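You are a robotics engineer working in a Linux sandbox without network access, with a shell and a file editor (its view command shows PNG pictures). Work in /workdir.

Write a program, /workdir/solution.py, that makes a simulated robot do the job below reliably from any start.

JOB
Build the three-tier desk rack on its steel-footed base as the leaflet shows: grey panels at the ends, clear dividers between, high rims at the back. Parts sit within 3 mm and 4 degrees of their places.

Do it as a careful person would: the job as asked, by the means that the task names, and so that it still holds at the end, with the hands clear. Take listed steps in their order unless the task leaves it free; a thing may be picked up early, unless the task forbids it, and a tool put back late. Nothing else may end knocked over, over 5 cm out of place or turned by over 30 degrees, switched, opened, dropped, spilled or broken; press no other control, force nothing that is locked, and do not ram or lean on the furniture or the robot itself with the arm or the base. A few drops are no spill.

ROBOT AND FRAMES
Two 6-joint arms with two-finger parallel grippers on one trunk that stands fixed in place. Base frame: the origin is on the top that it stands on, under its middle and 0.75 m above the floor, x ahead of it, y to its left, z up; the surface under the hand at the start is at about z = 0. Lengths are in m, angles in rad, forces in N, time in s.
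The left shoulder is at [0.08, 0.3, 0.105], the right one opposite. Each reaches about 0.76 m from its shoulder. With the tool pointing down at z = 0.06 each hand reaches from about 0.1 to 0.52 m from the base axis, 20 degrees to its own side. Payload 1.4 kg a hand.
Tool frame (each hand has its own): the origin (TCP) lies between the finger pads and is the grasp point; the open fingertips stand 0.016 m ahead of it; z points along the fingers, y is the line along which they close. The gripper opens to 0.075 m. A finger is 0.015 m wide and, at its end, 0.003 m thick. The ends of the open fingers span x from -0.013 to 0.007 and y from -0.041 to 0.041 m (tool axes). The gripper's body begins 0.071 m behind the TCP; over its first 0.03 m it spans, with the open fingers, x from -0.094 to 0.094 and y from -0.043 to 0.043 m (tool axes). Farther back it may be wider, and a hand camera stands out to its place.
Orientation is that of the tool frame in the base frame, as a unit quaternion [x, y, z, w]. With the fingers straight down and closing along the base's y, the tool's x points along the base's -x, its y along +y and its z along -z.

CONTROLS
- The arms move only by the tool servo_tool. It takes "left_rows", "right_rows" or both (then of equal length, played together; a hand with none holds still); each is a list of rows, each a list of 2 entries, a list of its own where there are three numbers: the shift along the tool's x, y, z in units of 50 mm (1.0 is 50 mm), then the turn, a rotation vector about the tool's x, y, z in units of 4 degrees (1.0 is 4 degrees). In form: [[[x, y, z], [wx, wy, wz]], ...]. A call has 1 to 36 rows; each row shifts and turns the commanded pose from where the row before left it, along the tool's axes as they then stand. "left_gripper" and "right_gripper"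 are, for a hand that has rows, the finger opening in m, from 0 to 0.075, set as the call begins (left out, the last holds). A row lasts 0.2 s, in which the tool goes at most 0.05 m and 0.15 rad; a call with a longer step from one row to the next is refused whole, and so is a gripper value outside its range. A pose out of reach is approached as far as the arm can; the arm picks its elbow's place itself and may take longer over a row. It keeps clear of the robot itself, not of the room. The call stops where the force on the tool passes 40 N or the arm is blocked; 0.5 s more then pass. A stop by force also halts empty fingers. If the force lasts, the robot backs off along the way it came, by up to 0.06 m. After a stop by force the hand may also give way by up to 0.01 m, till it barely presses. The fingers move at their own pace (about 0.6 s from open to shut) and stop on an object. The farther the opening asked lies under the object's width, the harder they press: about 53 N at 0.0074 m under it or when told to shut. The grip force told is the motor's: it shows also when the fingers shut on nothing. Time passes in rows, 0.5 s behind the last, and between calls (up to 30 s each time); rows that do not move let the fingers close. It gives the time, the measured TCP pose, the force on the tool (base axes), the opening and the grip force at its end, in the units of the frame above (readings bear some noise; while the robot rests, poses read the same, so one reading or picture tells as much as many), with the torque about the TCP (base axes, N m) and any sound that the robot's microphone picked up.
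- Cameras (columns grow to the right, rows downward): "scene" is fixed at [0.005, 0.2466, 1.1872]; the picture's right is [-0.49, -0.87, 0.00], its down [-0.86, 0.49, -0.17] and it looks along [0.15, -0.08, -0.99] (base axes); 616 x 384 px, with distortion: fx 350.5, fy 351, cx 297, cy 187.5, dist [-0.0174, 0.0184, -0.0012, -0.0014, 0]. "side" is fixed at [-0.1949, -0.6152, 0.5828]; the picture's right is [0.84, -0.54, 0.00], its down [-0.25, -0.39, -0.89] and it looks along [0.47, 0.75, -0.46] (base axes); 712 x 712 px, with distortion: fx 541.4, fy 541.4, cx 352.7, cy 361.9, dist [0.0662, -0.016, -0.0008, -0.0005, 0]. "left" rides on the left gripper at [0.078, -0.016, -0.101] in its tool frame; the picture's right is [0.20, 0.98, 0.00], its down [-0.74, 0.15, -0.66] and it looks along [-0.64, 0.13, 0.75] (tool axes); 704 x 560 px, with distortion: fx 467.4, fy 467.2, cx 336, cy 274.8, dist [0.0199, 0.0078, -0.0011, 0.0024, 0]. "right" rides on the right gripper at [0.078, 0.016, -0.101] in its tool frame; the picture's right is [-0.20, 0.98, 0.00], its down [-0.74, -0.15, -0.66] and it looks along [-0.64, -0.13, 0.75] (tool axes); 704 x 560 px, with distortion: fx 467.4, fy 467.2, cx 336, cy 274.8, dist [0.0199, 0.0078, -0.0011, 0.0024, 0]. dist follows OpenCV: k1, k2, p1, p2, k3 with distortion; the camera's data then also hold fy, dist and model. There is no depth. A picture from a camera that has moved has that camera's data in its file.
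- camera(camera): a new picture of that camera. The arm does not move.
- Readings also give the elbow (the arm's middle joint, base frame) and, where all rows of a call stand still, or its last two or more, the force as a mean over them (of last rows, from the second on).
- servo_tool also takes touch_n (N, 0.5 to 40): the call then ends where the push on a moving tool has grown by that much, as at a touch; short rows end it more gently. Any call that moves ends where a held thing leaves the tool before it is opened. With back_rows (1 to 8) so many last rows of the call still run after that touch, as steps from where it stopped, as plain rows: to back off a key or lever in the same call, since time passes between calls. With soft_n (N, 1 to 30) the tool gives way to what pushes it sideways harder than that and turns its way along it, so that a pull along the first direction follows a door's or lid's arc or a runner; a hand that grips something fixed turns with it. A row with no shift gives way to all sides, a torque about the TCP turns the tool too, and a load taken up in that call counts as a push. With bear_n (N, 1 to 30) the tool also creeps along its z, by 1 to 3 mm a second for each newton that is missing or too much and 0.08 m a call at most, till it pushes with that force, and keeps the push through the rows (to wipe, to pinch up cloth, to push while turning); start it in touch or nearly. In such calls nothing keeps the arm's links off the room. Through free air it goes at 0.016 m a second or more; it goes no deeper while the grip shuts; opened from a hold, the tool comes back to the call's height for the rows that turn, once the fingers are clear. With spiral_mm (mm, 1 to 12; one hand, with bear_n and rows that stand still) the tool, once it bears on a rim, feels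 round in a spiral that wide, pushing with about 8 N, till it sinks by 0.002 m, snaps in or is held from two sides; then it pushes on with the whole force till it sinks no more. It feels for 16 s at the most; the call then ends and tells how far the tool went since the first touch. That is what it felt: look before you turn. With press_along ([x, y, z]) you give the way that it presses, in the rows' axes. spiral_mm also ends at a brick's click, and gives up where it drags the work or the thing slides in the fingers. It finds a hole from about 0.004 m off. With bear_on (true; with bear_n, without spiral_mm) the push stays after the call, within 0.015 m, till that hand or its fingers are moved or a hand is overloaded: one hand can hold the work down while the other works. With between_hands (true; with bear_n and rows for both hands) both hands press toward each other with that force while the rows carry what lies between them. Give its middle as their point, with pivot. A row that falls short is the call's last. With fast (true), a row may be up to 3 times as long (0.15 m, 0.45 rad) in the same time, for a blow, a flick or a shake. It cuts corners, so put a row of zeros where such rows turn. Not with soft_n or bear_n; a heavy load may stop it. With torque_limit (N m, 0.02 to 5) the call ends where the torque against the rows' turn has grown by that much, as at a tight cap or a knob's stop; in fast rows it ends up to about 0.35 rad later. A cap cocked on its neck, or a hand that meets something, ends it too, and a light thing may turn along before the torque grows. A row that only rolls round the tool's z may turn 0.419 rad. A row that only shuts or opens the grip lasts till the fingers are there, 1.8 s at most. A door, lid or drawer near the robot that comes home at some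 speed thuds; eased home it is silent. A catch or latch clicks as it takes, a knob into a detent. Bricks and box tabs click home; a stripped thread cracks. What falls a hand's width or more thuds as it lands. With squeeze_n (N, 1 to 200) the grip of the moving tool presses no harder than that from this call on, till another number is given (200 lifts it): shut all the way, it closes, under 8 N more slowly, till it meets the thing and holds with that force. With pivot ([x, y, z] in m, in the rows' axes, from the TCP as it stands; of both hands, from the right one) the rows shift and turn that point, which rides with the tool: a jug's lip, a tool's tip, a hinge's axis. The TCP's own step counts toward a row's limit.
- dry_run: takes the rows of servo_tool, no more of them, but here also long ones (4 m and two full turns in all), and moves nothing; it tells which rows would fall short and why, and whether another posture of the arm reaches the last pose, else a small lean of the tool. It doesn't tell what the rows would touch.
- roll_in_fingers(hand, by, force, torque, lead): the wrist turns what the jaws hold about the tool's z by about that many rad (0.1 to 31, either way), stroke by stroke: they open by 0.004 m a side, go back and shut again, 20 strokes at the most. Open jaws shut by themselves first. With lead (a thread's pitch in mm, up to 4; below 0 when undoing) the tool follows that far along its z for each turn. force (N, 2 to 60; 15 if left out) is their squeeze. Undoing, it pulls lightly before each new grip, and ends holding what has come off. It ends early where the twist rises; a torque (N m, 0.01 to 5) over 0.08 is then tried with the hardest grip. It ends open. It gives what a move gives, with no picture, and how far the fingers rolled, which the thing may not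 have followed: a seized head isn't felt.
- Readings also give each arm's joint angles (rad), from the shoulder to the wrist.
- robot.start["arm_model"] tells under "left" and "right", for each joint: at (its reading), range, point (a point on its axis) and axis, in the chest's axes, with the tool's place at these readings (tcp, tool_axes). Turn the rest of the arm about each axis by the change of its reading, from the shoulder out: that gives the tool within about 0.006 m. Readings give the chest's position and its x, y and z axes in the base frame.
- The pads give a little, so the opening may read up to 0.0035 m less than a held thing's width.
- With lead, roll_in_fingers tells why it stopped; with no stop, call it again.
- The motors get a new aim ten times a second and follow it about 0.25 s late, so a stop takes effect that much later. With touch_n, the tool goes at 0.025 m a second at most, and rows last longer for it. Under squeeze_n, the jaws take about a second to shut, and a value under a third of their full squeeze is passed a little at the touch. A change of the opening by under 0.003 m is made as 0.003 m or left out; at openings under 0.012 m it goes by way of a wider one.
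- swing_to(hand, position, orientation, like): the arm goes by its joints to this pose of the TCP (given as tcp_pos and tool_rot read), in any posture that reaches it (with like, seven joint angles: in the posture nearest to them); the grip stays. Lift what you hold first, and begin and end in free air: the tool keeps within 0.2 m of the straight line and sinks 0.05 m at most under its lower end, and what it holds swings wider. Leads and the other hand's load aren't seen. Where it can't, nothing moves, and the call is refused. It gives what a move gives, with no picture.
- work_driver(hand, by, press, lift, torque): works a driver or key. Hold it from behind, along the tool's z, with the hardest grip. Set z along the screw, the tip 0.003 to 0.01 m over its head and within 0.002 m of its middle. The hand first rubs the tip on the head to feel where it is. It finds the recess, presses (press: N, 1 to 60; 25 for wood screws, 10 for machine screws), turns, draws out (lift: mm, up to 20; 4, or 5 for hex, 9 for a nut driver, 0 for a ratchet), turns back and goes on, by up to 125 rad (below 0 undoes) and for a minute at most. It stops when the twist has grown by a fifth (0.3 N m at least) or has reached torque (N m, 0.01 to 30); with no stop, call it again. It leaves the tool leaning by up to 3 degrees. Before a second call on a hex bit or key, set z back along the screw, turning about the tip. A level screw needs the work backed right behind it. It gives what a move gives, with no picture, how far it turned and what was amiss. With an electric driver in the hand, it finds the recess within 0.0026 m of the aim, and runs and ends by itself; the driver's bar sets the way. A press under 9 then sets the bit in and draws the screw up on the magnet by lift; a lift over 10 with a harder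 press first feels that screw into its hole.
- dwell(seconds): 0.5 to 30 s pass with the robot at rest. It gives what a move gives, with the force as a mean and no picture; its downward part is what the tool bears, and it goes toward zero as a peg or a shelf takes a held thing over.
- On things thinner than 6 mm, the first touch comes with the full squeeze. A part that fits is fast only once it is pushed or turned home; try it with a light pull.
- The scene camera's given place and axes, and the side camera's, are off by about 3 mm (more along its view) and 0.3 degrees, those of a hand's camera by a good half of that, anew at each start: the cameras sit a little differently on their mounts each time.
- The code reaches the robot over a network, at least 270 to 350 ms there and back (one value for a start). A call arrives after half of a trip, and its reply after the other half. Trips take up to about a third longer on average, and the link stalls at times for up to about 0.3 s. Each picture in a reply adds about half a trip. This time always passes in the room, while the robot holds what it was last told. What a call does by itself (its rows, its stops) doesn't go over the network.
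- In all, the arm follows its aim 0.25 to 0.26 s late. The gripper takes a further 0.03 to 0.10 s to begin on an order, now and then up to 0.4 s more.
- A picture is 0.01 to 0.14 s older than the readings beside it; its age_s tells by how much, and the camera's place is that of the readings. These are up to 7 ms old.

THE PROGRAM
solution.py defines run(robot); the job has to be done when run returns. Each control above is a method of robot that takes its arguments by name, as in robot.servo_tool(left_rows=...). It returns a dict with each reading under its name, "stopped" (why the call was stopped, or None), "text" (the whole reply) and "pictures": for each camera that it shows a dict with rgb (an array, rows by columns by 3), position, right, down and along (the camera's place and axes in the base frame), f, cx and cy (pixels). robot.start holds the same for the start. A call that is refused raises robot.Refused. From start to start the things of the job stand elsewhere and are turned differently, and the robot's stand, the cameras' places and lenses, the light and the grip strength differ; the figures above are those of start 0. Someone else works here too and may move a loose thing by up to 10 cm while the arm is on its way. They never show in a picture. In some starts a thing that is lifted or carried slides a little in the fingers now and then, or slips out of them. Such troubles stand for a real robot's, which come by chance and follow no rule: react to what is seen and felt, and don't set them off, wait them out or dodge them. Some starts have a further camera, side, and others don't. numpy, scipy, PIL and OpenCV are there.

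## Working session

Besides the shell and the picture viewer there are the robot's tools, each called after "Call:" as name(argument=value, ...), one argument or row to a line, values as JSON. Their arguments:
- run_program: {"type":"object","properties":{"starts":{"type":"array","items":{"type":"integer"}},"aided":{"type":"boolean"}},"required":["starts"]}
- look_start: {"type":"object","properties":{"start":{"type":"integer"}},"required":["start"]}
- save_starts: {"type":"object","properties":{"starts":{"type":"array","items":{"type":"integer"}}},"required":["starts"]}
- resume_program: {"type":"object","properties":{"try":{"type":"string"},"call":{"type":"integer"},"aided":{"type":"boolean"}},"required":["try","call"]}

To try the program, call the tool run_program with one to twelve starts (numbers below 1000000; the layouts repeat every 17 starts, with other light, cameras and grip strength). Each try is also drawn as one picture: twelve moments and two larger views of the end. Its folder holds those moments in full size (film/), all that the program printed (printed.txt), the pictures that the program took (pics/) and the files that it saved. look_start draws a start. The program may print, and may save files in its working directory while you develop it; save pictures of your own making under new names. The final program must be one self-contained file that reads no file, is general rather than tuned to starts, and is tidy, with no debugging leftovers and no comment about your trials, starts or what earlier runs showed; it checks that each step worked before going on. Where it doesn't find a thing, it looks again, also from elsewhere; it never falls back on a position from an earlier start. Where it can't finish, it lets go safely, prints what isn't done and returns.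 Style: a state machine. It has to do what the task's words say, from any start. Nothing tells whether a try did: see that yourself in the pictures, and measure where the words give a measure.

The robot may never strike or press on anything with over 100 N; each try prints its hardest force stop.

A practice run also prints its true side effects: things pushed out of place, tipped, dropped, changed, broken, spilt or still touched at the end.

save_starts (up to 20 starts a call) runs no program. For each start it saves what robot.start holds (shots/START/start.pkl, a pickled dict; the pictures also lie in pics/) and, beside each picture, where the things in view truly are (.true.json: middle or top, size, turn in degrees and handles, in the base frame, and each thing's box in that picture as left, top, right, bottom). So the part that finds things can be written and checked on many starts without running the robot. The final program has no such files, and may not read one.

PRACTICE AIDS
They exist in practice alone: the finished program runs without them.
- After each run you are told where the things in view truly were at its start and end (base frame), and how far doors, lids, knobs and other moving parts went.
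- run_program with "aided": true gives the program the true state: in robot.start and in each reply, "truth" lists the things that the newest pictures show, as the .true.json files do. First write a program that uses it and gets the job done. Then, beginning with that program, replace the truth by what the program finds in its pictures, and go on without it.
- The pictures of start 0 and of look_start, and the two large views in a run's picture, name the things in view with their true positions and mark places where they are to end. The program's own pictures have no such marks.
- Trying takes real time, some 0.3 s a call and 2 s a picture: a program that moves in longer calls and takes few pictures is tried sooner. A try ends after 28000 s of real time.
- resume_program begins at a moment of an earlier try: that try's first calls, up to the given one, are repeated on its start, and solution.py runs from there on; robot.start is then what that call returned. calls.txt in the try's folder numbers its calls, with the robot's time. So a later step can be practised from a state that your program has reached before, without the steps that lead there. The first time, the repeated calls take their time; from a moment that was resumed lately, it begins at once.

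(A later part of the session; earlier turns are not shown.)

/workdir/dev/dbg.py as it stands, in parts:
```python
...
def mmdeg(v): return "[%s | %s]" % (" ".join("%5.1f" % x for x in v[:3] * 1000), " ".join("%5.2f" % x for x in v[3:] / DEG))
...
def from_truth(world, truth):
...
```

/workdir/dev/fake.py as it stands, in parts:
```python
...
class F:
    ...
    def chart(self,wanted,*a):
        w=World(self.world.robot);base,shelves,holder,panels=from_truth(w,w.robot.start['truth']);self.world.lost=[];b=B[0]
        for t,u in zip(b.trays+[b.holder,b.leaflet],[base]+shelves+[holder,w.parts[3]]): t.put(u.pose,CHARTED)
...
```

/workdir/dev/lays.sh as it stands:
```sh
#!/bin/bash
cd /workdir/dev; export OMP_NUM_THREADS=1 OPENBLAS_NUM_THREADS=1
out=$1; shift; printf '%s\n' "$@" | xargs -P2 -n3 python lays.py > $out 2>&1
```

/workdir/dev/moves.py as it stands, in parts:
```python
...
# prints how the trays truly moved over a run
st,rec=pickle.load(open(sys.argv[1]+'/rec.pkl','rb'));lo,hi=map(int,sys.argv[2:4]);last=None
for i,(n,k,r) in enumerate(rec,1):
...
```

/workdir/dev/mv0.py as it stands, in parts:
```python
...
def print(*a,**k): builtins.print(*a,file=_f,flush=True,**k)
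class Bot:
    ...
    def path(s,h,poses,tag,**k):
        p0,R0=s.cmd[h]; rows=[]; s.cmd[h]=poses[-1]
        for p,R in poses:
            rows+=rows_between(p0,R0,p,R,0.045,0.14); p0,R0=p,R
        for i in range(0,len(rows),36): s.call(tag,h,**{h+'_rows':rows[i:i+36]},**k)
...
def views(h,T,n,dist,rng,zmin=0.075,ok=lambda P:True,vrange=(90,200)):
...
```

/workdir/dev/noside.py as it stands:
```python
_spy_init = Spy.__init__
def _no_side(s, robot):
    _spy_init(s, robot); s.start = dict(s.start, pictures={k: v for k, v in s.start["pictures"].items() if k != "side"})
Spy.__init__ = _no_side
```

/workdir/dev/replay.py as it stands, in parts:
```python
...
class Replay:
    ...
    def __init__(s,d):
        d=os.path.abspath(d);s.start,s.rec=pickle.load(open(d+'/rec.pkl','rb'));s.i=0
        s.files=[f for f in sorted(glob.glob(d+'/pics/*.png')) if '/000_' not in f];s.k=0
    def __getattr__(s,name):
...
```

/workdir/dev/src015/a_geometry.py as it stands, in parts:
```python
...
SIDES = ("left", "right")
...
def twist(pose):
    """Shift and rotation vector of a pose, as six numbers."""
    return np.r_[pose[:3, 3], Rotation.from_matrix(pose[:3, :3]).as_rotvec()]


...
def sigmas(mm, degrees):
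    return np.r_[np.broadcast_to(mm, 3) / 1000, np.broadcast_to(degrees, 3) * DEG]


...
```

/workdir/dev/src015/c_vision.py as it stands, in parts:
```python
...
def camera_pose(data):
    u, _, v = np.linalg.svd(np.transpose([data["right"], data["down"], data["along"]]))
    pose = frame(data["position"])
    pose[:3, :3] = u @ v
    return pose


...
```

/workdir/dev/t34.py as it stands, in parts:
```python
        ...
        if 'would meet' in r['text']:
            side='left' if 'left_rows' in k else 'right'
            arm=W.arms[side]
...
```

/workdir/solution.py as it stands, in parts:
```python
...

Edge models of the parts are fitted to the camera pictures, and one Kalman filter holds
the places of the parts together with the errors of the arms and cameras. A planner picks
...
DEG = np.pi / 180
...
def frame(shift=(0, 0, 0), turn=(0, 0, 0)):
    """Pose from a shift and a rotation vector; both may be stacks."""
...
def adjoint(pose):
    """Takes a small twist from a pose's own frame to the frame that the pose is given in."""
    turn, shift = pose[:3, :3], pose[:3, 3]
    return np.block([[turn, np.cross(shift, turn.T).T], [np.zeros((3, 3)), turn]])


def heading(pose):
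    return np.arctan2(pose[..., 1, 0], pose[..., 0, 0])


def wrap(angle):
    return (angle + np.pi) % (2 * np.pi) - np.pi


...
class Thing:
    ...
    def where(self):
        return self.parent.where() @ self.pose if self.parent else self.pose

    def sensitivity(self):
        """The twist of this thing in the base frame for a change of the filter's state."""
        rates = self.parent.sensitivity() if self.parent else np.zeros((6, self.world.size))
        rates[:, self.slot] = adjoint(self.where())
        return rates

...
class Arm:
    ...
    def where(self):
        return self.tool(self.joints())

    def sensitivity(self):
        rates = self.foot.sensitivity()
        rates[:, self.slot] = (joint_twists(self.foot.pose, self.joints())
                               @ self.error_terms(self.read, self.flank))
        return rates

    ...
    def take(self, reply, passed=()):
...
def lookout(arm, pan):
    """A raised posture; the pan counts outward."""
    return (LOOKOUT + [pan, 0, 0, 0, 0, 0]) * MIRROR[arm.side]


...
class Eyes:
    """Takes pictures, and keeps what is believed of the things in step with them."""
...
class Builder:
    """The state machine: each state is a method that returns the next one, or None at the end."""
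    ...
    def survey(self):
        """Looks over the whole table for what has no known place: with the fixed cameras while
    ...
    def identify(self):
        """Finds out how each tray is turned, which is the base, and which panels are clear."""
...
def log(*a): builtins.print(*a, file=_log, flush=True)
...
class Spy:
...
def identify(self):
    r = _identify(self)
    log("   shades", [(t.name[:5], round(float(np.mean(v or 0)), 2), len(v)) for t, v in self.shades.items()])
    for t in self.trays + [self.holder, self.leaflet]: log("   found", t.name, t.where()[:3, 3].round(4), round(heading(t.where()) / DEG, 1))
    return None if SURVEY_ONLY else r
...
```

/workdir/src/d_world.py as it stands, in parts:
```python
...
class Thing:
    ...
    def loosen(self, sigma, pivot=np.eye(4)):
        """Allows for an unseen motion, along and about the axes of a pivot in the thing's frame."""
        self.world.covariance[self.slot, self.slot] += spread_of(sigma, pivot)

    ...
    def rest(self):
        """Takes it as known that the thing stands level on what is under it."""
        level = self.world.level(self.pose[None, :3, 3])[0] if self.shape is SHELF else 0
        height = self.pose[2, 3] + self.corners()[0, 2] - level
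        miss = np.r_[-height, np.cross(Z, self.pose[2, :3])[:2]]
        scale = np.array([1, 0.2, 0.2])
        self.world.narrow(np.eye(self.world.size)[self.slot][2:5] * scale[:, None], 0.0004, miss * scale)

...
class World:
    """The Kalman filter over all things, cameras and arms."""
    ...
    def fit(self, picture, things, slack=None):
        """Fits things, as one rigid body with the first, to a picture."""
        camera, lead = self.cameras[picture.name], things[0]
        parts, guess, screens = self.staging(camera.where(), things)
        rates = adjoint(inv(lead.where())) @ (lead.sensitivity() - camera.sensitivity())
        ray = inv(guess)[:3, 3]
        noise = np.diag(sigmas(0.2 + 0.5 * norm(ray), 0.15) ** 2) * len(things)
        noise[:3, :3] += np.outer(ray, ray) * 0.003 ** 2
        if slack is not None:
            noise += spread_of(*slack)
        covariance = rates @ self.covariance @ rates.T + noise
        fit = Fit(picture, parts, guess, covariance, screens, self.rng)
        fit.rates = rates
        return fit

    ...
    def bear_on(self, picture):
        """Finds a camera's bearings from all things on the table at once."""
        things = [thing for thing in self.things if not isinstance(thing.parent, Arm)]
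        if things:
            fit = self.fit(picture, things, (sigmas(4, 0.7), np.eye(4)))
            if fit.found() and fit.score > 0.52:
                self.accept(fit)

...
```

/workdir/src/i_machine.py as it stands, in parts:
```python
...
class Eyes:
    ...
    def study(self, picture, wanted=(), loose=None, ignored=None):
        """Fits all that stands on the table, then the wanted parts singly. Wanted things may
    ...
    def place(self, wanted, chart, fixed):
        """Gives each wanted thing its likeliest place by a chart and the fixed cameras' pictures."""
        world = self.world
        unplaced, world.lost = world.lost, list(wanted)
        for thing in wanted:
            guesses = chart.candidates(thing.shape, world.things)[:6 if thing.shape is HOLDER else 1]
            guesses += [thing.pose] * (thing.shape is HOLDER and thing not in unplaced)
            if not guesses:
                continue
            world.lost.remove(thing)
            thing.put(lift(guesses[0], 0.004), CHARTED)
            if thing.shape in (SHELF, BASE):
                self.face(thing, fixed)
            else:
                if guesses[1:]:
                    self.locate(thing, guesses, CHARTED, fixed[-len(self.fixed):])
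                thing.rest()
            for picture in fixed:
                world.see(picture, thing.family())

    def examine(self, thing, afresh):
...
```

```bash
cd /workdir; sed -n '1,155p' runs/017_start141/log.txt | grep -v "t[0-9]* [lr] n" | sed -e 's/  */ /g' | cut -c1-135
```

```text
== begin #0 t0 real 0
== survey #4 t8 real 7
 chart tray 2 views ['0.54 (0.49 0.36 -99)', '0.49 (0.50 0.42 -96)']
 #10 fit scene shelf x1 score 0.45 sup 50/ 100 d [-20.9 -27.8 -26.1 | 0.03 0.52 0.35] need 27 2.8s
 #10 fit scene shelf x1 score 0.47 sup 52/ 97 d [-21.7 -29.4 -26.7 | 0.03 0.55 0.37] need 27 3.0s
 #10 fit scene shelf x1 score 0.44 sup 45/ 104 d [-14.9 -29.9 1.1 | -0.12 -0.04 5.42] need 27 2.9s
 #10 fit scene shelf x1 score 0.48 sup 42/ 103 d [-17.1 -33.7 1.3 | -0.13 -0.04 4.65] need 27 2.7s
 face margin 0.01 heading 81
 #10 fit scene shelf x1 score 0.45 sup 50/ 100 d [-20.9 -27.9 -26.2 | 0.03 0.53 0.36] need 27 2.8s
 #10 fit scene shelf x1 score 0.48 sup 52/ 102 d [ -0.5 -2.1 -1.0 | -0.01 0.09 0.09] need 21 0.2s
 chart tray 2 views ['0.26 (0.06 -0.28 -93)', '0.25 (0.22 0.38 -90)']
 #10 fit scene shelf x1 score 0.34 sup 19/ 54 d [ 0.3 -0.0 -0.1 | -0.03 0.03 -4.92] need 25 1.6s
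 #10 fit scene shelf x1 score 0.33 sup 19/ 55 d [ -0.6 0.8 -0.6 | -0.02 0.02 -5.69] need 25 1.4s
 #10 fit scene shelf x1 score 0.26 sup 16/ 54 d [ -3.0 -9.2 -2.7 | -0.05 -0.06 -1.52] need 25 1.3s
 #10 fit scene shelf x1 score 0.26 sup 16/ 54 d [ -1.5 -8.0 -2.9 | -0.06 -0.05 -1.59] need 25 1.4s
 face margin 0.15 heading 87
 #10 fit scene shelf x1 score 0.34 sup 19/ 54 d [ 0.4 0.2 0.0 | -0.03 0.03 -4.98] need 25 1.7s
 #10 fit scene shelf x1 score 0.33 sup 19/ 55 d [ -0.8 0.5 -0.7 | -0.02 0.02 -5.62] need 25 1.8s
 chart tray 2 views ['0.25 (0.22 0.38 -90)']
 #10 fit scene shelf x1 score 0.35 sup 22/ 55 d [ -4.8 -0.4 -4.6 | -0.03 0.06 -0.54] need 24 0.3s
 #10 fit scene shelf x1 score 0.00 sup 0/ 9 d [ 0.0 0.0 -0.0 | 0.00 0.00 -0.00] need 24 0.1s
 #10 fit scene shelf x1 score 0.27 sup 16/ 56 d [ 0.5 5.4 2.0 | 0.02 0.02 0.93] need 23 0.2s
 #10 fit scene shelf x1 score 0.20 sup 3/ 12 d [ 5.4 6.3 -3.0 | 0.03 -0.07 1.01] need 24 0.9s
 face margin 0.13 heading -90
 #10 fit scene shelf x1 score 0.27 sup 16/ 56 d [ 0.5 5.4 2.0 | 0.02 0.02 0.93] need 23 0.2s
 #10 fit scene shelf x1 score 0.20 sup 3/ 12 d [ 5.3 5.9 -3.0 | 0.03 -0.07 0.97] need 24 0.8s
 chart leaflet 2 views ['0.45 (0.20 -0.72 3)', '0.43 (0.72 -0.73 -3)', '0.43 (0.72 0.21 -138)', '0.43 (0.31 -0.77 -180)']
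 #10 fit scene leaflet x1 score 0.45 sup 32/ 62 d [ 17.7 26.0 5.0 | 0.01 -0.15 -1.21] need 27 0.9s
 #10 fit scene leaflet x1 score 0.49 sup 33/ 62 d [ 3.2 2.2 -0.3 | -0.01 0.02 -0.26] need 22 0.1s
 chart holder 2 views ['0.31 (0.31 -0.24 -87)', '0.28 (0.40 0.88 -114)', '0.27 (0.73 -0.81 -180)', '0.27 (0.81 -0.74 -90)']
 #10 fit scene holder x7 score 0.61 sup 26/ 37 d [ 1.1 3.0 1.5 | -0.04 0.08 0.37] need 26 6.3s
 #10 fit scene holder x7 score 0.10 sup 4/ 34 d [ -0.6 -0.5 0.2 | -0.01 -0.03 -0.14] need 23 0.4s
 #10 fit scene holder x7 score 0.07 sup 13/ 162 d [ 8.4 -10.3 -0.1 | -0.00 -0.04 -1.70] need 27 6.2s
 #10 fit scene holder x7 score 0.04 sup 7/ 154 d [ -6.4 -10.5 -4.0 | -0.07 0.04 0.61] need 27 6.8s
 #10 fit scene holder x7 score 0.07 sup 8/ 101 d [ -6.5 8.5 -10.3 | 0.11 0.14 0.57] need 25 6.2s
 #10 fit scene holder x7 score 0.08 sup 11/ 105 d [ 14.2 10.6 -18.6 | 0.24 -0.18 -0.32] need 25 5.4s
 #10 fit scene holder x7 score 0.67 sup 28/ 37 d [ 0.1 3.1 1.2 | -0.03 0.06 -0.04] need 26 2.4s
 #10 fit scene holder x7 score 0.61 sup 25/ 38 d [ 0.1 0.3 0.7 | -0.03 0.06 0.27] need 22 0.2s
 #12 fit left shelf x11 score 0.72 sup 503/ 683 d [ 3.4 11.9 12.8 | 0.73 0.89 1.39] need 72 wide 1.6s
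 #12 fit left shelf x1 score 0.87 sup 510/ 577 d [ 2.4 -2.1 -0.3 | -0.06 -0.85 1.41] need 27 0.9s
 #12 fit left shelf x1 score 0.78 sup 148/ 93 d [ -2.1 -19.4 -2.4 | 0.20 0.51 -4.96] need 69 0.3s
 #14 fit left shelf x11 score 0.81 sup 898/1095 d [ 7.7 7.9 -4.0 | -0.04 0.06 -0.09] need 44 wide 5.9s
 #14 fit left shelf x1 score 0.87 sup 531/ 587 d [ 2.7 2.6 -1.8 | 0.01 -0.33 0.05] need 28 2.4s
 #14 fit left shelf x1 score 0.75 sup 405/ 500 d [ -2.1 -1.8 -7.1 | -1.25 0.53 -0.26] need 26 1.0s
 #16 fit left shelf x11 score 0.83 sup 432/ 508 d [ 2.0 3.2 1.9 | -0.45 -0.04 -0.02] need 43 wide 3.3s
 #16 fit left shelf x1 score 0.83 sup 431/ 511 d [ -1.1 -2.7 -1.0 | 0.04 -0.03 -0.01] need 29 1.6s
 #18 fit right shelf x11 score 0.71 sup 187/ 384 d [-48.7 -32.5 4.0 | -1.72 0.84 -3.11] need 68 wide 7.4s
 #18 fit right holder x7 score 0.73 sup 188/ 289 d [ 7.7 -4.9 -1.1 | 0.14 0.25 -0.21] need 43 4.5s
 #20 fit right shelf x11 score 0.76 sup 361/ 427 d [-21.4 -2.6 -3.8 | -0.62 0.78 -0.07] need 57 wide 10.8s
 #20 fit right shelf x1 score 0.37 sup 7/ 12 d [ -0.2 1.1 0.1 | 0.00 -0.01 2.40] need 60 1.1s
 #20 fit right holder x7 score 0.78 sup 361/ 418 d [ 10.0 -2.1 2.9 | 0.22 -0.13 0.12] need 36 3.2s
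 #22 fit right shelf x11 score 0.28 sup 58/ 143 d [ 36.2 8.6 8.1 | 1.93 -3.56 -0.45] need 57 wide 3.3s
 #22 fit right shelf x1 score 0.20 sup 15/ 114 d [ 37.2 10.4 1.5 | -0.17 -0.65 3.37] need 62 0.6s
 #22 fit right leaflet x1 score 0.00 sup 0/ 28 d [ -0.0 3.1 -2.6 | 0.30 -0.02 -0.13] need 44 0.4s
 chart tray 8 views ['0.80 (0.49 0.36 -99)', '0.77 (0.20 0.38 -93)', '0.74 (0.25 0.06 -99)']
 #22 fit scene shelf x1 score 0.46 sup 50/ 101 d [ -9.8 -2.3 -6.6 | -0.03 0.08 1.41] need 23 0.2s
 #22 fit scene shelf x1 score 0.47 sup 51/ 102 d [-10.7 -3.3 -7.0 | -0.02 0.09 1.31] need 23 0.2s
 #22 fit scene shelf x1 score 0.35 sup 40/ 105 d [ 5.5 -7.4 -6.9 | -0.02 -0.01 -1.22] need 23 0.2s
 #22 fit scene shelf x1 score 0.39 sup 45/ 109 d [ 2.9 -16.6 -7.6 | -0.02 -0.00 2.41] need 23 0.2s
 face margin 0.18 heading 81
 #22 fit scene shelf x1 score 0.46 sup 50/ 101 d [ -9.8 -2.3 -6.6 | -0.03 0.08 1.41] need 23 0.2s
 #22 fit scene shelf x1 score 0.48 sup 52/ 103 d [ -1.1 -1.3 -1.4 | -0.01 0.07 0.09] need 21 0.1s
 chart tray 8 views ['0.77 (0.20 0.38 -93)', '0.74 (0.25 0.06 -99)']
 #22 fit scene shelf x1 score 0.35 sup 24/ 65 d [ -8.9 -3.9 -4.9 | -0.07 0.01 -0.47] need 22 0.1s
 #22 fit scene shelf x1 score 0.33 sup 8/ 14 d [ -5.4 1.6 -4.3 | -0.06 0.04 0.28] need 23 0.1s
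 #22 fit scene shelf x1 score 0.29 sup 19/ 61 d [ 1.4 1.0 -0.3 | 0.02 0.04 0.40] need 22 0.1s
 #22 fit scene shelf x1 score 0.32 sup 7/ 13 d [ 5.1 -1.4 -4.1 | 0.06 -0.04 0.24] need 22 0.0s
 face margin 0.07 heading 87
 #22 fit scene shelf x1 score 0.35 sup 24/ 65 d [ -8.9 -3.9 -4.9 | -0.07 0.01 -0.47] need 22 0.1s
 #22 fit scene shelf x1 score 0.33 sup 8/ 14 d [ -5.4 1.6 -4.3 | -0.06 0.04 0.28] need 23 0.1s
 chart tray 8 views ['0.74 (0.25 0.06 -99)']
 #22 fit scene shelf x1 score 0.42 sup 7/ 10 d [ 0.6 -2.0 0.7 | 0.00 -0.01 -0.86] need 24 0.0s
 #22 fit scene shelf x1 score 0.38 sup 7/ 12 d [ -1.2 -2.0 -0.2 | -0.00 -0.01 -1.14] need 24 0.0s
 #22 fit scene shelf x1 score 0.57 sup 12/ 18 d [ 5.8 -7.9 -4.7 | -0.00 0.02 -0.17] need 24 0.4s
 #22 fit scene shelf x1 score 0.56 sup 12/ 19 d [ 7.2 -7.9 -5.3 | -0.01 0.02 -0.62] need 24 0.1s
 face margin 0.33 heading -99
 #22 fit scene shelf x1 score 0.57 sup 12/ 18 d [ 5.8 -7.9 -4.7 | -0.00 0.02 -0.17] need 24 0.4s
 #22 fit scene shelf x1 score 0.56 sup 12/ 19 d [ 7.2 -7.9 -5.3 | -0.01 0.02 -0.62] need 24 0.1s
 chart leaflet 8 views ['0.70 (0.56 -0.20 -81)']
 #22 fit scene leaflet x1 score 0.56 sup 29/ 46 d [-38.1 -2.7 4.0 | 0.23 -0.21 -5.28] need 25 0.5s
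 #22 fit scene leaflet x1 score 0.64 sup 31/ 43 d [ -7.6 3.5 0.5 | 0.04 -0.06 0.65] need 22 0.0s
 chart holder 8 views ['0.56 (0.30 -0.25 -87)', '0.39 (0.31 -0.29 -87)', '0.38 (0.31 -0.34 -87)']
 #22 fit scene holder x7 score 0.62 sup 93/ 141 d [-19.9 -13.0 10.8 | -0.10 0.20 -1.90] need 25 2.4s
 #22 fit scene holder x7 score 0.46 sup 80/ 142 d [-42.6 -29.6 16.5 | -0.10 -0.04 -2.33] need 25 3.6s
 #22 fit scene holder x7 score 0.41 sup 76/ 145 d [-43.3 -30.7 19.5 | -0.06 0.16 -2.10] need 26 4.9s
 #22 fit scene holder x7 score 0.62 sup 93/ 141 d [-20.0 -12.9 10.9 | -0.09 0.20 -1.20] need 25 2.8s
 #22 fit scene holder x7 score 0.64 sup 96/ 141 d [-26.2 -9.2 7.8 | -0.09 0.15 -1.85] need 25 4.8s
 #22 fit scene holder x7 score 0.63 sup 92/ 139 d [ -4.6 0.6 5.3 | -0.08 0.16 0.03] need 22 0.4s
== identify #22 t91 real 282
 viewpoint left ['shelf'] cost 0.39 [-0.41 0.03 1.97 0.72 0.56 0.24] 3.1s
 viewpoint right ['shelf'] cost 0.52 [ 1.13 0.79 1.06 0.41 -0.36 -0.23] 2.7s
 #24 fit left shelf x1 score 0.30 sup 389/1306 d [ -3.2 5.4 -2.1 | -0.81 -0.31 0.24] need 67 9.4s
 #24 fit left shelf x1 score 0.83 sup 881/ 989 d [ 3.0 15.9 -1.7 | 1.38 0.19 0.47] need 71 5.5s
 face margin 0.53 heading 82
 #24 fit left shelf x1 score 0.83 sup 881/ 989 d [ 3.0 15.9 -1.7 | 1.38 0.19 0.47] need 71 5.1s
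 viewpoint left ['shelf'] cost 0.26 [ 0.94 -0.22 2.08 1.37 -0.31 -1.38] 3.8s
 viewpoint right ['shelf'] cost 0.88 [ 1.52 0.06 1.89 0.55 -0.31 1.5 ] 4.2s
 #26 fit left shelf x1 score 0.80 sup 205/ 239 d [ -5.8 -4.4 9.7 | -1.96 0.06 -0.07] need 35 4.0s
 #26 fit left shelf x1 score 0.11 sup 16/ 43 d [-27.7 3.0 -14.9 | -0.04 0.27 3.47] need 49 1.8s
 #26 fit left shelf x1 score 0.87 sup 1117/1330 d [ 5.1 -7.9 -6.9 | 0.28 0.17 -2.18] need 92 5.2s
 #26 fit left shelf x1 score 0.40 sup 528/1248 d [ -5.4 17.1 -4.3 | -0.89 0.17 -2.17] need 94 4.0s
 face margin 0.47 heading -93
 #26 fit left shelf x1 score 0.87 sup 1117/1330 d [ 5.1 -7.9 -6.9 | 0.28 0.17 -2.18] need 92 5.1s
 viewpoint left ['shelf'] cost 0.33 [ 1.13 -0.32 2.14 1.36 -0.2 1.22] 3.9s
 viewpoint right ['shelf'] cost 0.54 [ 1.15 0.25 2.19 -0.46 0.55 -1.92] 5.0s
 route left <lambda> (0.12, 0.4, 0.025) corners 3 gaps [53. 55.] goal [ 1.13 -0.32 2.14 1.36 -0.2 1.22] 0.6s
 #28 fit left shelf x1 score 0.39 sup 510/1173 d [ 3.0 3.5 0.1 | 1.26 2.06 -0.08] need 85 4.8s
 #28 fit left shelf x1 score 0.82 sup 931/1239 d [ 5.6 3.5 1.4 | 0.26 -0.18 -0.26] need 87 3.7s
 face margin 0.43 heading -95
 #28 fit left shelf x1 score 0.82 sup 932/1239 d [ 5.6 3.5 1.4 | 0.26 -0.18 -0.26] need 87 4.4s
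 viewpoint left ['shelf'] cost 0.24 [-0.39 -0.39 2.24 0.93 -0.51 -0.48] 5.1s
 viewpoint right ['shelf'] cost 0.29 [ 1.18 0.12 1.63 1.19 -0.1 1.68] 5.6s
 #30 fit left leaflet x1 score 0.62 sup 32/ 44 d [ 7.5 -20.2 -13.1 | -0.72 0.92 -1.93] need 33 1.7s
 #30 fit left holder x7 score 0.33 sup 111/ 85 d [ 3.8 -37.3 2.8 | -0.28 -0.26 -3.10] need 40 3.7s
 #30 fit left shelf x1 score 0.53 sup 672/1148 d [-38.4 14.8 4.8 | 0.70 -0.40 -2.98] need 86 3.1s
 #30 fit left shelf x1 score 0.23 sup 348/1284 d [ 20.5 -15.9 7.5 | -0.00 -1.34 -4.40] need 82 2.9s
 face margin 0.30 heading 81
 #30 fit left shelf x1 score 0.64 sup 808/1148 d [-42.2 12.3 2.8 | 1.48 -0.07 -4.36] need 86 4.7s
 #30 fit left shelf x1 score 0.46 sup 622/1148 d [-29.9 17.2 9.6 | 0.86 -1.44 -2.07] need 103 wide 4.8s
 viewpoint left ['panel', 'panel'] cost 2.56 [-0.88 0.09 2.01 0.27 -0.45 -1.89] 3.9s
 viewpoint right ['panel', 'panel'] cost 2.24 [ 0.16 -0.59 2.1 1.27 0.29 -1.55] 3.3s
 #32 fit right shelf x1 score 0.12 sup 32/ 270 d [ 23.1 -9.4 10.3 | -0.88 -1.66 2.18] need 43 1.5s
 #32 fit right leaflet x1 score 0.82 sup 34/ 38 d [ -3.2 -6.0 -3.8 | -0.36 -0.44 1.81] need 43 0.4s
 #32 fit right holder x7 score 0.73 sup 685/ 921 d [ 27.0 3.7 -1.0 | 0.04 0.51 1.19] need 73 3.1s
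 #32 fit right holder x7 score 0.64 sup 461/ 776 d [-17.1 1.9 -0.3 | 0.03 0.58 1.15] need 75 3.9s
 #32 fit right holder x7 score 0.74 sup 686/ 840 d [-17.0 3.7 -1.0 | 0.04 0.51 1.19] need 69 8.4s
 #32 fit right holder x7 score 0.74 sup 686/ 840 d [ 17.0 -3.7 -1.0 | -0.04 -0.51 1.19] need 69 7.3s
 #32 fit right holder x7 score 0.74 sup 686/ 840 d [-17.0 3.7 -1.0 | 0.04 0.51 1.19] need 69 6.2s
 face margin 0.00 heading 91
 #32 fit right holder x7 score 0.74 sup 686/ 840 d [ 17.0 -3.7 -1.0 | -0.04 -0.51 1.19] need 69 6.9s
 #32 fit right holder x7 score 0.74 sup 686/ 840 d [ 17.0 -3.7 -1.0 | -0.04 -0.51 1.19] need 82 wide 6.6s
 shades [('shelf', -1.0, 78), ('shelf', -0.02, 32), ('base', 0.69, 66), ('holde', 0.0, 0), ('grey ', -0.11, 2), ('clear', 0.34, 2), ('g
 found shelf [ 0.4881 0.3387 -0. ] 82.8
 found shelf [ 0.1952 0.371 -0. ] -95.6
 found base [0.2424 0.0261 0.008 ] 76.7
 found holder [ 0.2999 -0.2507 -0.0008] 92.3
 found leaflet [ 0.5539 -0.1587 0.0001] -85.7
== choose #32 t167 real 497
```

```bash
cd /workdir; ls runs/017_start141/pics | head -12 | tr '\n' ' '; python - <<'EOF'
import cv2,glob,numpy as np
fs=sorted(glob.glob('/workdir/runs/017_start141/pics/*_scene.png'))[1:3]
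ims=[cv2.resize((np.clip(cv2.imread(f)/200.,0,1)**.6*255).astype(np.uint8),None,fx=1.5,fy=1.5,interpolation=cv2.INTER_CUBIC) for f in fs]
cv2.imwrite('/workdir/view/a.png',np.vstack(ims))
EOF
```

```text
000_left.json 000_left.png 000_right.json 000_right.png 000_scene.json 000_scene.png 000_side.json 000_side.png 010_scene.json 010_scene.png 015_scene.json 015_scene.png 
```

View /workdir/view/a.png

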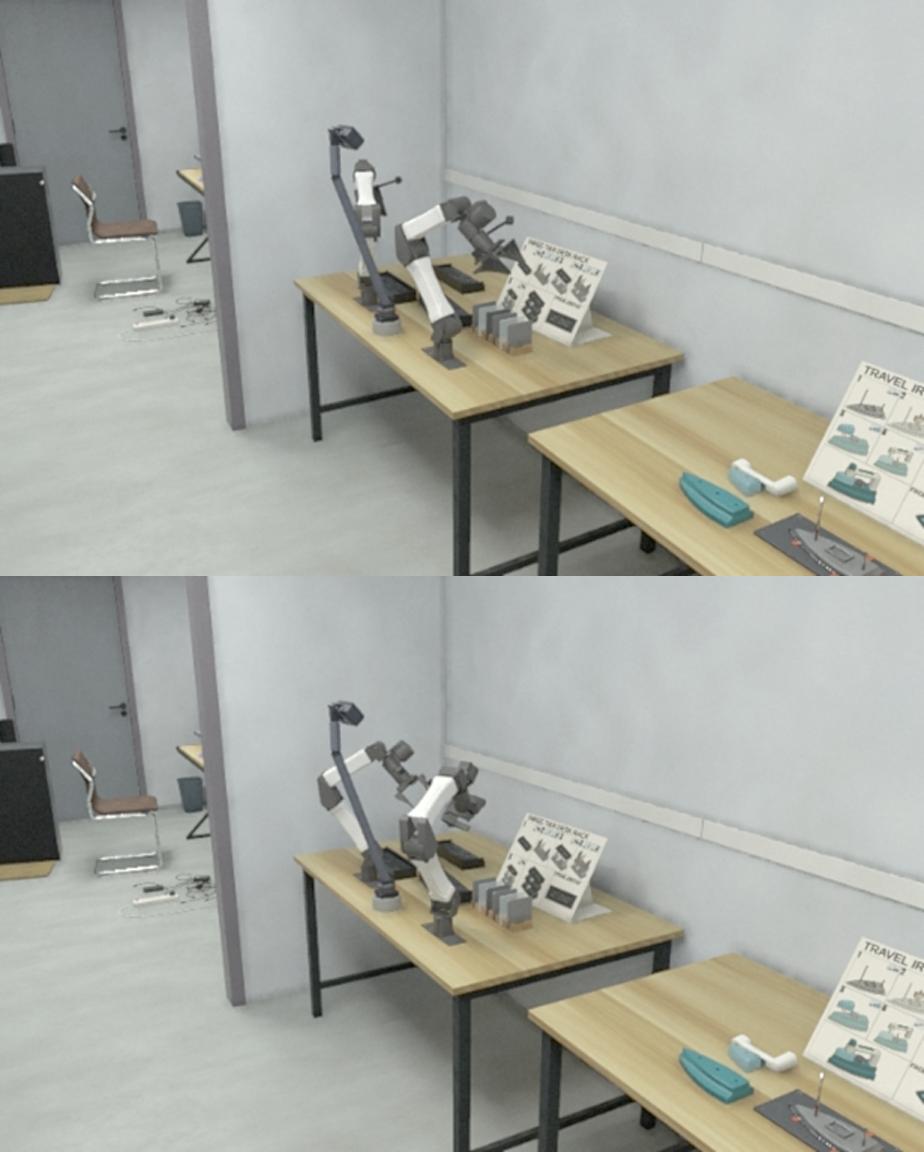

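```bash
cd /workdir; python - <<'EOF'
import glob,json,numpy as np,os,re
seen={}
for f in glob.glob('shots/*/pics/000_scene.json')+glob.glob('runs/*/pics/000_scene.json'):
    n=int(re.findall(r'(\d+)/pics',f)[0]); d=json.load(open(f)); seen[n]=(d,os.path.exists(f.replace('scene','side')))
for n in sorted(seen):
    d,s=seen[n]; p=np.array(d['position']); dist=np.linalg.norm(p-[.3,0,0])
    print(n,'%.1f/%.1f%s'%(dist,dist/d['f']*1000,'s'*s),end='; ')
EOF
```

```text
0 1.2/3.6s; 1 1.2/2.4s; 2 2.3/4.4s; 3 1.2/2.6s; 4 1.3/4.0s; 5 1.2/3.3s; 6 1.2/2.8s; 7 1.8/3.4s; 8 1.3/2.6s; 9 1.3/2.7s; 10 1.2/3.9s; 11 1.2/2.4s; 12 1.2/4.0s; 13 1.3/2.9s; 14 1.2/2.8s; 15 1.6/3.0s; 16 1.2/2.5s; 35 1.2/3.3s; 36 1.3/3.4s; 37 1.6/3.0s; 39 1.5/3.3s; 41 1.3/3.0s; 43 0.7/2.9s; 44 1.1/3.2s; 45 1.2/2.4s; 47 1.2/2.6s; 48 1.2/3.3s; 50 1.2/2.6s; 51 1.6/3.7s; 52 1.2/3.6s; 54 1.2/2.6s; 55 1.6/3.1s; 56 1.2/2.8s; 59 1.3/2.6s; 61 1.2/2.8s; 63 1.2/4.1s; 65 2.5/4.7s; 84 1.2/2.6s; 85 1.2/3.5s; 96 1.6/3.0s; 97 1.2/3.6s; 98 1.3/4.0s; 100 1.2/3.1s; 103 1.2/3.9s; 106 1.3/3.8s; 110 1.3/2.8s; 111 0.7/2.4s; 112 3.0/5.7s; 116 3.1/5.9s; 117 1.3/3.7s; 125 1.2/2.7s; 134 1.2/2.5s; 136 1.6/3.0s; 138 1.3/3.1s; 139 1.3/2.4s; 141 2.8/5.5s; 143 1.3/3.0s; 147 1.2/2.9s; 148 1.2/3.8s; 149 1.3/4.0s; 
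```

```bash
cd /workdir; cat > dev/resurvey.py <<'EOF'
# replays the survey and identify states of recorded tries with a given build; prints errors against the truth
import pickle,sys,os,json,glob
os.chdir('/workdir/dev')
exec(open(sys.argv[1]).read())
VERB=os.environ.get('V')
if not VERB: log=lambda *a:None
draw=lambda *a:None
class Over(BaseException): pass
class Replay:
    Refused=type('Refused',(Exception,),{})
    def __init__(s,d):
        d='/workdir/runs/'+d;s.start,s.rec=pickle.load(open(d+'/rec.pkl','rb'));s.i=0
        s.files=[f for f in sorted(glob.glob(d+'/pics/*.png')) if '/000_' not in f];s.k=0
        s.end=int([l for l in open(d+'/log.txt') if l.startswith('== choose')][0].split('#')[1].split()[0])
    def catch_up(s):
        while s.rec[s.i][0]!='camera' and s.i<s.end:
            n,k,r=s.rec[s.i];s.i+=1
            side=k.get('hand') or ('left' if 'left_rows' in k else 'right')
            s.world.arms[side].take(dict(r,stopped=None,text=''))
        if s.i>=s.end: raise Over
    def camera(s,camera):
        s.catch_up();n,k,r=s.rec[s.i];s.i+=1;assert k['camera']==camera,(s.i,k,camera)
        r=dict(r);P={}
        for c,d in r['pictures'].items():
            rgb=cv2.imread(s.files[s.k])[:,:,::-1];s.k+=1;assert int(rgb.sum())==d['rgb'];P[c]=dict(d,rgb=rgb)
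        return dict(r,pictures=P)
for d in sys.argv[2:]:
    R=Replay(d);b=Builder(Spy(R));w=R.world=b.world
    def go_lookout(arm,pan):
        R.catch_up();return R.rec[R.i][1]['camera']==arm.side and abs(arm.read[0]-lookout(arm,pan)[0])<.25
    def watch(self,*a,**k):
        R.catch_up();return w.arms.get(R.rec[R.i][1]['camera'])
    Eyes.watch=watch;t0=time.time();truth={}
    for r in [R.start]+[x[2] for x in R.rec[:R.end]]:
        for t in r.get('truth') or []: truth[(t['name'],tuple(t['centre']))]=t
    truth=list(truth.values())
    def report(tag):
        out=[]
        for t in b.trays+[b.holder,b.leaflet]:
            T=t.where()
            if t is b.holder: c=np.mean([x['centre'] for x in truth if 'grey' in x['name']],0);yaw=-90
            else:
                x=min([x for x in truth if ('leaflet' in x['name'])==(t is b.leaflet) and x['name'].split()[-1] in('leaflet','base','shelf')],key=lambda x:norm(np.array(x['centre'][:2])-T[:2,3]));c,yaw=x['centre'],x['yaw']
            S=adjoint(frame(-T[:3,3]))@t.sensitivity();sd=np.sqrt(np.diag(S@w.covariance@S.T))
            out.append('%4.0f %4.0f %4.1f (%2.0f)'%(*(T[:2,3]-c[:2])*1000,wrap(2*(heading(T)-yaw*DEG))/2/DEG,norm(sd[:2])*1000/1.41))
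        print(d,tag,' |'.join(out),'%.0fs'%(time.time()-t0),flush=True)
    try:
        b.survey();report('S')
        b.identify()
    except Over: print('over')
    except Exception as e: print(d,repr(e))
    report('I')
EOF
cp solution.py dev/old.py; cd dev; export OMP_NUM_THREADS=1 OPENBLAS_NUM_THREADS=1
(python resurvey.py old.py 017_start141 016_start112 017_start136 017_start143 > o1.txt 2>&1 &  python resurvey.py old.py 017_start116 015_start65 017_start103 017_start147 > o3.txt 2>&1; wait); cat o1.txt o3.txt
```

```text
017_start141 S   14  -26 -4.6 ( 8) |  15   -5 -2.0 (12) |   4   28 -1.0 (12) |   3   53  1.2 ( 6) |  14   52 -0.6 ( 6) 57s
017_start141 I    6  -26 -4.2 ( 4) |  10  -14 -4.6 ( 4) |  -8   -8 -5.6 ( 4) |   7   24  2.3 ( 4) |  15   53 -0.7 ( 6) 92s
016_start112 S  -15   -3  0.0 (12) |   2   -7  2.7 ( 9) |  12   -2  2.0 ( 9) |  20    4  0.1 ( 7) |  23    6  2.3 ( 7) 64s
016_start112 I    1    8  2.1 ( 4) |  -2   -1  1.3 ( 3) |   5   -1  2.0 ( 3) |  17    0  1.4 ( 5) |  22    5  2.3 ( 7) 108s
017_start136 S  -11   -1  0.2 ( 3) | -11   -2 -0.6 ( 3) |  -8   -3 -0.2 ( 3) | -10   -5 -0.0 ( 3) | -10   -3 -0.2 ( 3) 85s
017_start136 I  -11   -2 -0.1 ( 3) | -11   -3 -0.5 ( 4) | -12   -2 -0.2 ( 3) | -13   -3 -0.2 ( 3) |  -9   -3 -0.2 ( 3) 117s
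017_start143 S   -1    2 -0.1 ( 3) |  -3    2 -0.2 ( 3) |  -3    1 -0.5 ( 3) |  -3   -0 -0.2 ( 3) |  -3   -1 -0.2 ( 4) 62s
017_start143 I   -3    1 -0.1 ( 3) |  -3   -0 -0.3 ( 4) |  -4    0 -0.3 ( 3) |  -4   -0  0.2 ( 4) |  -2   -1 -0.3 ( 3) 103s
017_start116 S    5    1 -1.0 (12) |   0    0  1.0 (12) |   9    9  0.1 ( 7) |   7    9  0.4 ( 6) |  11   10  0.8 ( 6) 64s
017_start116 I    1    9  0.3 ( 4) |   2    7  0.5 ( 4) |   5    8  0.7 ( 3) |   9    2  0.4 ( 5) |  12    5  0.1 ( 4) 97s
015_start65 AssertionError((8, {'camera': 'side'}, 'scene'))
015_start65 I -188  -98 88.0 (12) |-188  -98 88.0 (12) |-188  -98 88.0 (12) |-293  475 -90.0 (12) |-562  493 -83.0 (12) 0s
017_start103 S    6    0  0.4 ( 3) |   7   -1 -0.6 ( 3) |   8   -4 -0.2 ( 3) |   7   -4  0.0 ( 3) |  10   -1 -0.1 ( 3) 62s
017_start103 I    6   -1  0.4 ( 3) |   5   -0 -0.2 ( 3) |   3   -2 -0.3 ( 3) |   5   -2  0.2 ( 4) |  10   -1 -0.1 ( 3) 103s
017_start147 S    2   -5 -0.0 ( 3) |   3   -5 -0.4 ( 3) |   2   -5 -0.7 ( 3) |  -1   -6 -0.3 ( 3) |   2   -7 -0.3 ( 3) 82s
017_start147 I    3   -4 -0.2 ( 3) |   2   -5 -0.5 ( 4) |   0   -4 -0.9 ( 3) |  -2   -4 -0.2 ( 3) |   2   -7 -0.2 ( 3) 121s
```

```bash
cd /workdir; python - <<'EOF'
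p='src/d_world.py'; s=open(p).read()
s=s.replace('''        noise = np.diag(sigmas(0.2 + 0.5 * norm(ray), 0.15) ** 2) * len(things)
        noise[:3, :3] += np.outer(ray, ray) * 0.003 ** 2
''','''        pixel = norm(ray) / picture.focus[0]
        noise = np.diag(sigmas(0.2 + 0.5 * norm(ray), 0.1 + 100 * pixel) ** 2) * len(things)
        noise[:3, :3] += np.outer(ray, ray) * (0.003 ** 2 + (3 * pixel) ** 2)
''')
open(p,'w').write(s)
EOF
cat src/[a-z]_*.py dev/dbg.py dev/dbg2.py dev/noside.py > dev/n1.py
python - <<'EOF'
s=open('/workdir/dev/n1.py').read()
s=s.replace('''                thing.rest()
            for picture in fixed:''','''                thing.rest()
            if len(chart.views[0.03]) == len(fixed):
                thing.loosen(sigmas([30, 30, 0], [0, 0, 6]))
            for picture in fixed:''')
open('/workdir/dev/n2.py','w').write(s)
EOF
cd dev; export OMP_NUM_THREADS=1 OPENBLAS_NUM_THREADS=1
(python resurvey.py n1.py 017_start141 016_start112 017_start136 017_start116 > o1.txt 2>&1 &  python resurvey.py n2.py 017_start141 016_start112 017_start136 017_start116 > o3.txt 2>&1; wait); cat o1.txt; echo; cat o3.txt
```

```text
017_start141 S   17  -27 -4.9 ( 8) |  15    1 -2.0 (12) |   4   22 -1.0 (12) |   5   52  1.1 ( 7) |  16   51 -0.4 ( 7) 63s
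017_start141 I    9  -27 -3.9 ( 4) |  12  -11 -4.3 ( 4) | -11   -9 -3.4 ( 4) |   3   23  2.2 ( 5) |  16   52 -0.5 ( 7) 101s
016_start112 S  -15   -3  0.0 (12) |   2   -8  2.6 ( 9) |  10   -0  2.8 ( 9) |  19    4  0.2 ( 7) |  22    5  2.3 ( 7) 63s
016_start112 I    0    8  2.1 ( 4) |  -3   -1  1.3 ( 3) |   4   -2  2.0 ( 3) |  16   -0  1.4 ( 5) |  22    4  2.3 ( 7) 103s
017_start136 S  -11   -2  0.2 ( 3) | -11   -3 -0.7 ( 3) |  -8   -2 -0.1 ( 3) |  -9   -4 -0.0 ( 4) | -10   -2 -0.2 ( 3) 67s
017_start136 I  -11   -2 -0.1 ( 3) | -10   -3 -0.5 ( 4) | -11   -2 -0.2 ( 3) | -13   -3 -0.2 ( 3) |  -9   -3 -0.2 ( 3) 93s
017_start116 S    5    1 -1.0 (12) |   0    0  1.0 (12) |   9    8 -0.1 ( 7) |   7    9  0.3 ( 6) |  10    9  1.2 ( 6) 59s
017_start116 I    2    8  0.2 ( 4) |   2    7  0.4 ( 4) |   5    7  0.7 ( 4) |   9    2  0.3 ( 5) |  12    5  0.1 ( 5) 86s

017_start141 S    6  -15 -3.0 (12) |  15   -5 -2.0 (12) |   4   40 -1.0 (12) |   6   36  0.9 ( 7) |  12   29 -0.3 ( 7) 64s
over
017_start141 I    6  -42 -5.6 ( 5) |   6  -27 -5.9 ( 4) |   4   40 -1.0 (12) |   2   38  1.6 ( 4) |  11   34 -0.5 ( 7) 93s
016_start112 S   -9    3  0.0 (12) |  12   -2  2.5 ( 9) |  20    3 -1.0 ( 9) |  23    5  0.1 ( 7) |  28    7  2.4 ( 7) 66s
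016_start112 I    4   10  2.1 ( 4) |   0    1  1.3 ( 4) |   7    1  2.0 ( 3) |  20    0  1.4 ( 5) |  28    6  2.4 ( 7) 108s
017_start136 S  -12   -2  0.2 ( 4) | -12   -3 -0.7 ( 4) |  -9   -3 -0.1 ( 3) | -10   -5 -0.0 ( 4) | -11   -3 -0.2 ( 4) 67s
017_start136 I  -12   -2 -0.1 ( 4) | -11   -4 -0.5 ( 4) | -12   -2 -0.1 ( 3) | -13   -3 -0.2 ( 3) | -10   -3 -0.2 ( 3) 94s
017_start116 S   12   12 -2.0 (12) |   5   13  2.0 (12) |  13   11 -0.4 ( 7) |   5    4  0.3 ( 6) |   9    6  1.4 ( 6) 60s
over
017_start116 I    3    7  0.4 ( 4) |   3    9  0.2 (12) |   4    4  0.5 ( 4) |   6    4  0.3 ( 4) |  10    3  0.1 ( 5) 72s
```

```bash
cd /workdir/dev; cat >> n2.py <<'EOF'
_accept=World.accept
def accept(self,fit):
    _accept(self,fit)
    o=[]
    for a in self.arms.values():
        S=a.foot.sensitivity()[5]; S[a.slot.start]+=1
        o.append("%.1f(%.1f)"%((heading(a.foot.pose)+a.errors[0])/DEG,np.sqrt(S@self.covariance@S)/DEG))
    log("      ACC",*o)
World.accept=accept
EOF
export OMP_NUM_THREADS=1 OPENBLAS_NUM_THREADS=1; V=1 python resurvey.py n2.py 017_start141 2>&1 | sed -e 's/  */ /g' | grep -B1 "ACC\|chart" | grep -v '^--' | cut -c1-125 | awk '/ACC/{printf "%s\n",$0;next} /chart/{print;next} {printf "%s",$0}' | cut -c1-150 | head -60
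```

```text
== survey #0 t0 real 0 chart tray 2 views ['0.54 (0.49 0.36 -99)', '0.49 (0.50 0.42 -96)']
 #2 fit scene shelf x1 score 0.46 sup 50/ 100 d [-28.6 -28.0 -24.5 | 0.09 0.71 0.76] need 30 0.6s ACC 0.0(1.7) 0.0(1.7)
 #2 fit scene shelf x1 score 0.48 sup 52/ 103 d [ 8.7 -4.8 -3.9 | 0.04 0.36 -0.04] need 21 0.0s ACC 0.0(1.7) 0.0(1.7)
 chart tray 2 views ['0.26 (0.06 -0.28 -93)', '0.25 (0.22 0.38 -90)']
 #2 fit scene shelf x1 score 0.37 sup 20/ 56 d [ -7.6 -11.4 -2.4 | -0.05 0.17 -8.74] need 32 0.3s chart tray 2 views ['0.25 (0.22 0.38 -90)']
 #2 fit scene shelf x1 score 0.42 sup 11/ 14 d [ -9.5 13.9 -4.5 | 0.02 0.06 -1.15] need 28 0.1s chart leaflet 2 views ['0.45 (0.20 -0.72 3)', '0.43 (0
 #2 fit scene leaflet x1 score 0.50 sup 34/ 62 d [ 12.1 30.0 -2.0 | 0.02 0.05 -2.14] need 37 0.2s chart holder 2 views ['0.31 (0.31 -0.24 -87)', '0.28
 #2 fit scene holder x7 score 0.69 sup 44/ 44 d [-26.7 5.2 10.9 | -0.33 0.65 -1.22] need 34 1.1s ACC 0.0(1.7) 0.0(1.7)
 #2 fit scene holder x7 score 0.63 sup 40/ 57 d [ 5.0 -4.1 4.3 | -0.39 0.69 -0.02] need 23 0.1s ACC 0.0(1.7) 0.0(1.7)
 #3 fit left shelf x11 score 0.78 sup 522/ 726 d [ 32.9 19.9 4.9 | 0.33 -0.30 2.75] need 76 wide 2.5s ACC -0.4(1.5) 0.0(1.7)
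 #3 fit left shelf x1 score 0.89 sup 512/ 571 d [ 1.2 -0.5 0.8 | -0.16 -0.05 0.34] need 28 0.9s ACC -0.4(1.5) 0.0(1.7)
 #3 fit left shelf x1 score 0.75 sup 154/ 89 d [ -5.3 14.9 0.1 | -0.32 -0.37 -5.85] need 136 0.4s ACC -0.3(1.5) 0.0(1.7)
 #4 fit left shelf x11 score 0.64 sup 682/1026 d [ 9.9 5.3 -1.4 | 0.17 -1.76 0.94] need 45 wide 2.3s ACC -0.5(1.5) 0.0(1.7)
 #4 fit left shelf x1 score 0.88 sup 531/ 592 d [ 1.3 1.1 -0.9 | -0.25 0.23 -0.18] need 28 0.7s ACC -0.8(1.4) 0.0(1.7)
 #6 fit right shelf x11 score 0.53 sup 188/ 445 d [-87.6 -33.5 4.3 | -1.76 0.88 -2.24] need 74 wide 1.9s ACC -1.5(1.3) 0.5(1.5)
 #6 fit right holder x7 score 0.71 sup 188/ 306 d [ 22.5 0.6 -5.4 | -0.05 1.03 0.82] need 52 1.0s ACC -1.7(1.3) 1.0(1.5)
 #7 fit right shelf x11 score 0.73 sup 364/ 386 d [-22.1 -18.2 9.5 | -1.58 0.25 -0.14] need 62 wide 2.0s ACC -1.9(1.3) 1.0(1.5)
 #7 fit right holder x7 score 0.78 sup 362/ 412 d [ 12.3 3.7 4.2 | 0.54 -0.16 0.33] need 38 1.0s ACC -2.1(1.3) 0.8(1.3)
 #8 fit right leaflet x1 score 0.44 sup 36/ 33 d [ -0.6 101.1 -4.4 | 0.44 0.03 -1.49] need 86 0.2s chart tray 8 views ['0.79 (0.49 0.35 -96)', '0.75 (
 #8 fit scene shelf x1 score 0.39 sup 40/ 96 d [-17.5 -6.0 -6.8 | 0.03 -0.03 2.19] need 23 0.1s chart tray 8 views ['0.75 (0.20 0.38 -93)', '0.68 (0.2
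 #8 fit scene shelf x1 score 0.29 sup 5/ 12 d [ 0.6 0.1 -0.2 | 0.01 0.00 0.11] need 22 0.0s chart tray 8 views ['0.68 (0.25 0.07 -99)']
 #8 fit scene shelf x1 score 0.58 sup 9/ 14 d [ -8.3 -7.3 -1.7 | 0.01 -0.07 -0.02] need 24 0.2s chart leaflet 8 views ['0.66 (0.56 -0.21 -81)', '0.65 
 #8 fit scene leaflet x1 score 0.62 sup 31/ 46 d [-38.8 3.7 -2.6 | 0.19 -0.69 -4.74] need 26 0.2s ACC -2.3(1.3) 0.7(1.3)
 #8 fit scene leaflet x1 score 0.66 sup 32/ 44 d [-24.7 18.9 -9.1 | 0.03 -0.44 0.34] need 22 0.0s ACC -2.3(1.3) 0.7(1.3)
 chart holder 8 views ['0.43 (0.30 -0.24 -87)', '0.39 (0.30 -0.29 -90)', '0.35 (0.30 -0.33 -87)', '0.33 (0.26 -0.34 -156)']
 #8 fit scene holder x7 score 0.69 sup 100/ 139 d [ 3.6 -2.7 6.1 | -0.62 0.45 -0.60] need 26 1.1s ACC -2.3(1.3) 0.7(1.3)
 #8 fit scene holder x7 score 0.66 sup 96/ 140 d [ 6.6 -4.0 5.0 | -0.52 0.53 -0.05] need 23 0.1s ACC -2.3(1.3) 0.7(1.3)
 #9 fit left shelf x1 score 0.79 sup 881/ 900 d [-27.0 7.8 -17.2 | 2.79 0.79 -2.90] need 71 1.2s ACC -3.2(1.0) 0.8(1.3)
 #10 fit left shelf x1 score 0.79 sup 205/ 241 d [ -6.7 -9.5 14.9 | -2.94 -0.28 0.11] need 37 0.7s ACC -4.7(0.8) 0.9(1.3)
 #10 fit left shelf x1 score 0.49 sup 634/1335 d [ 15.9 -10.8 -3.5 | 0.01 -0.48 -3.71] need 111 wide 1.3s ACC -3.9(0.8) 0.9(1.3)
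 #11 fit left shelf x1 score 0.75 sup 932/1159 d [ 7.6 2.0 5.5 | 2.79 0.56 0.67] need 103 wide 1.2s ACC -4.5(0.7) 0.9(1.3)
 #13 fit right holder x7 score 0.74 sup 697/ 905 d [ 3.8 -2.5 -0.6 | 0.03 0.54 0.88] need 52 1.7s ACC -4.6(0.7) 1.2(1.1)
```

```bash
cd /workdir/dev; sed -e '/^for d in sys.argv\[2:\]:/,$d' resurvey.py > t52.py; cat >> t52.py <<'EOF'
for d in sys.argv[2:]:
    R=Replay(d);w=R.world=World(Spy(R));truth={}
    for r in [R.start]+[x[2] for x in R.rec[:R.end]]:
        for t in r.get('truth') or []: truth[(t['name'],tuple(t['centre']))]=t
    from_truth(w,list(truth.values()));eyes=Eyes(w)
    try:
        while True:
            R.catch_up();name=R.rec[R.i][1]['camera'];p=w.picture(name)
            if name in SIDES: w.bear_on(p)
            eyes.study(p)
    except Over: pass
    for a in w.arms.values(): print(a.side,'foot',mmdeg(twist(inv(a.nominal)@a.foot.pose)),'off',(a.errors[:6]/DEG).round(1),'sag',(a.errors[6:12]/DEG).round(2),'bl',(a.errors[12:18]/DEG).round(2))
    print('scene',mmdeg(twist(inv(camera_pose(R.start['pictures']['scene']))@w.cameras['scene'].pose)))
EOF
export OMP_NUM_THREADS=1 OPENBLAS_NUM_THREADS=1; V=1 python t52.py n1.py 017_start141 2>&1 | sed -e 's/  */ /g' | awk '$7>0.4 || !/fit/' | cut -c1-150
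```

```text
 #1 fit scene shelf1 x1 score 0.44 sup 48/ 93 d [-20.9 -37.9 -21.5 | 0.04 0.44 -0.78] need 27 0.7s
 #1 fit scene leaflet x1 score 0.68 sup 28/ 37 d [-33.5 20.8 -2.2 | 0.11 -0.34 0.37] need 27 0.2s
 #1 fit scene holder x7 score 0.69 sup 101/ 142 d [ -2.4 -1.2 1.8 | -0.49 0.02 0.14] need 23 0.1s
Traceback (most recent call last):
 File "/workdir/dev/t52.py", line 36, in <module>
 eyes.study(p)
 ~~~~~~~~~~^^^
 File "<string>", line 2281, in study_logged
AttributeError: 'NoneType' object has no attribute 'world'
```

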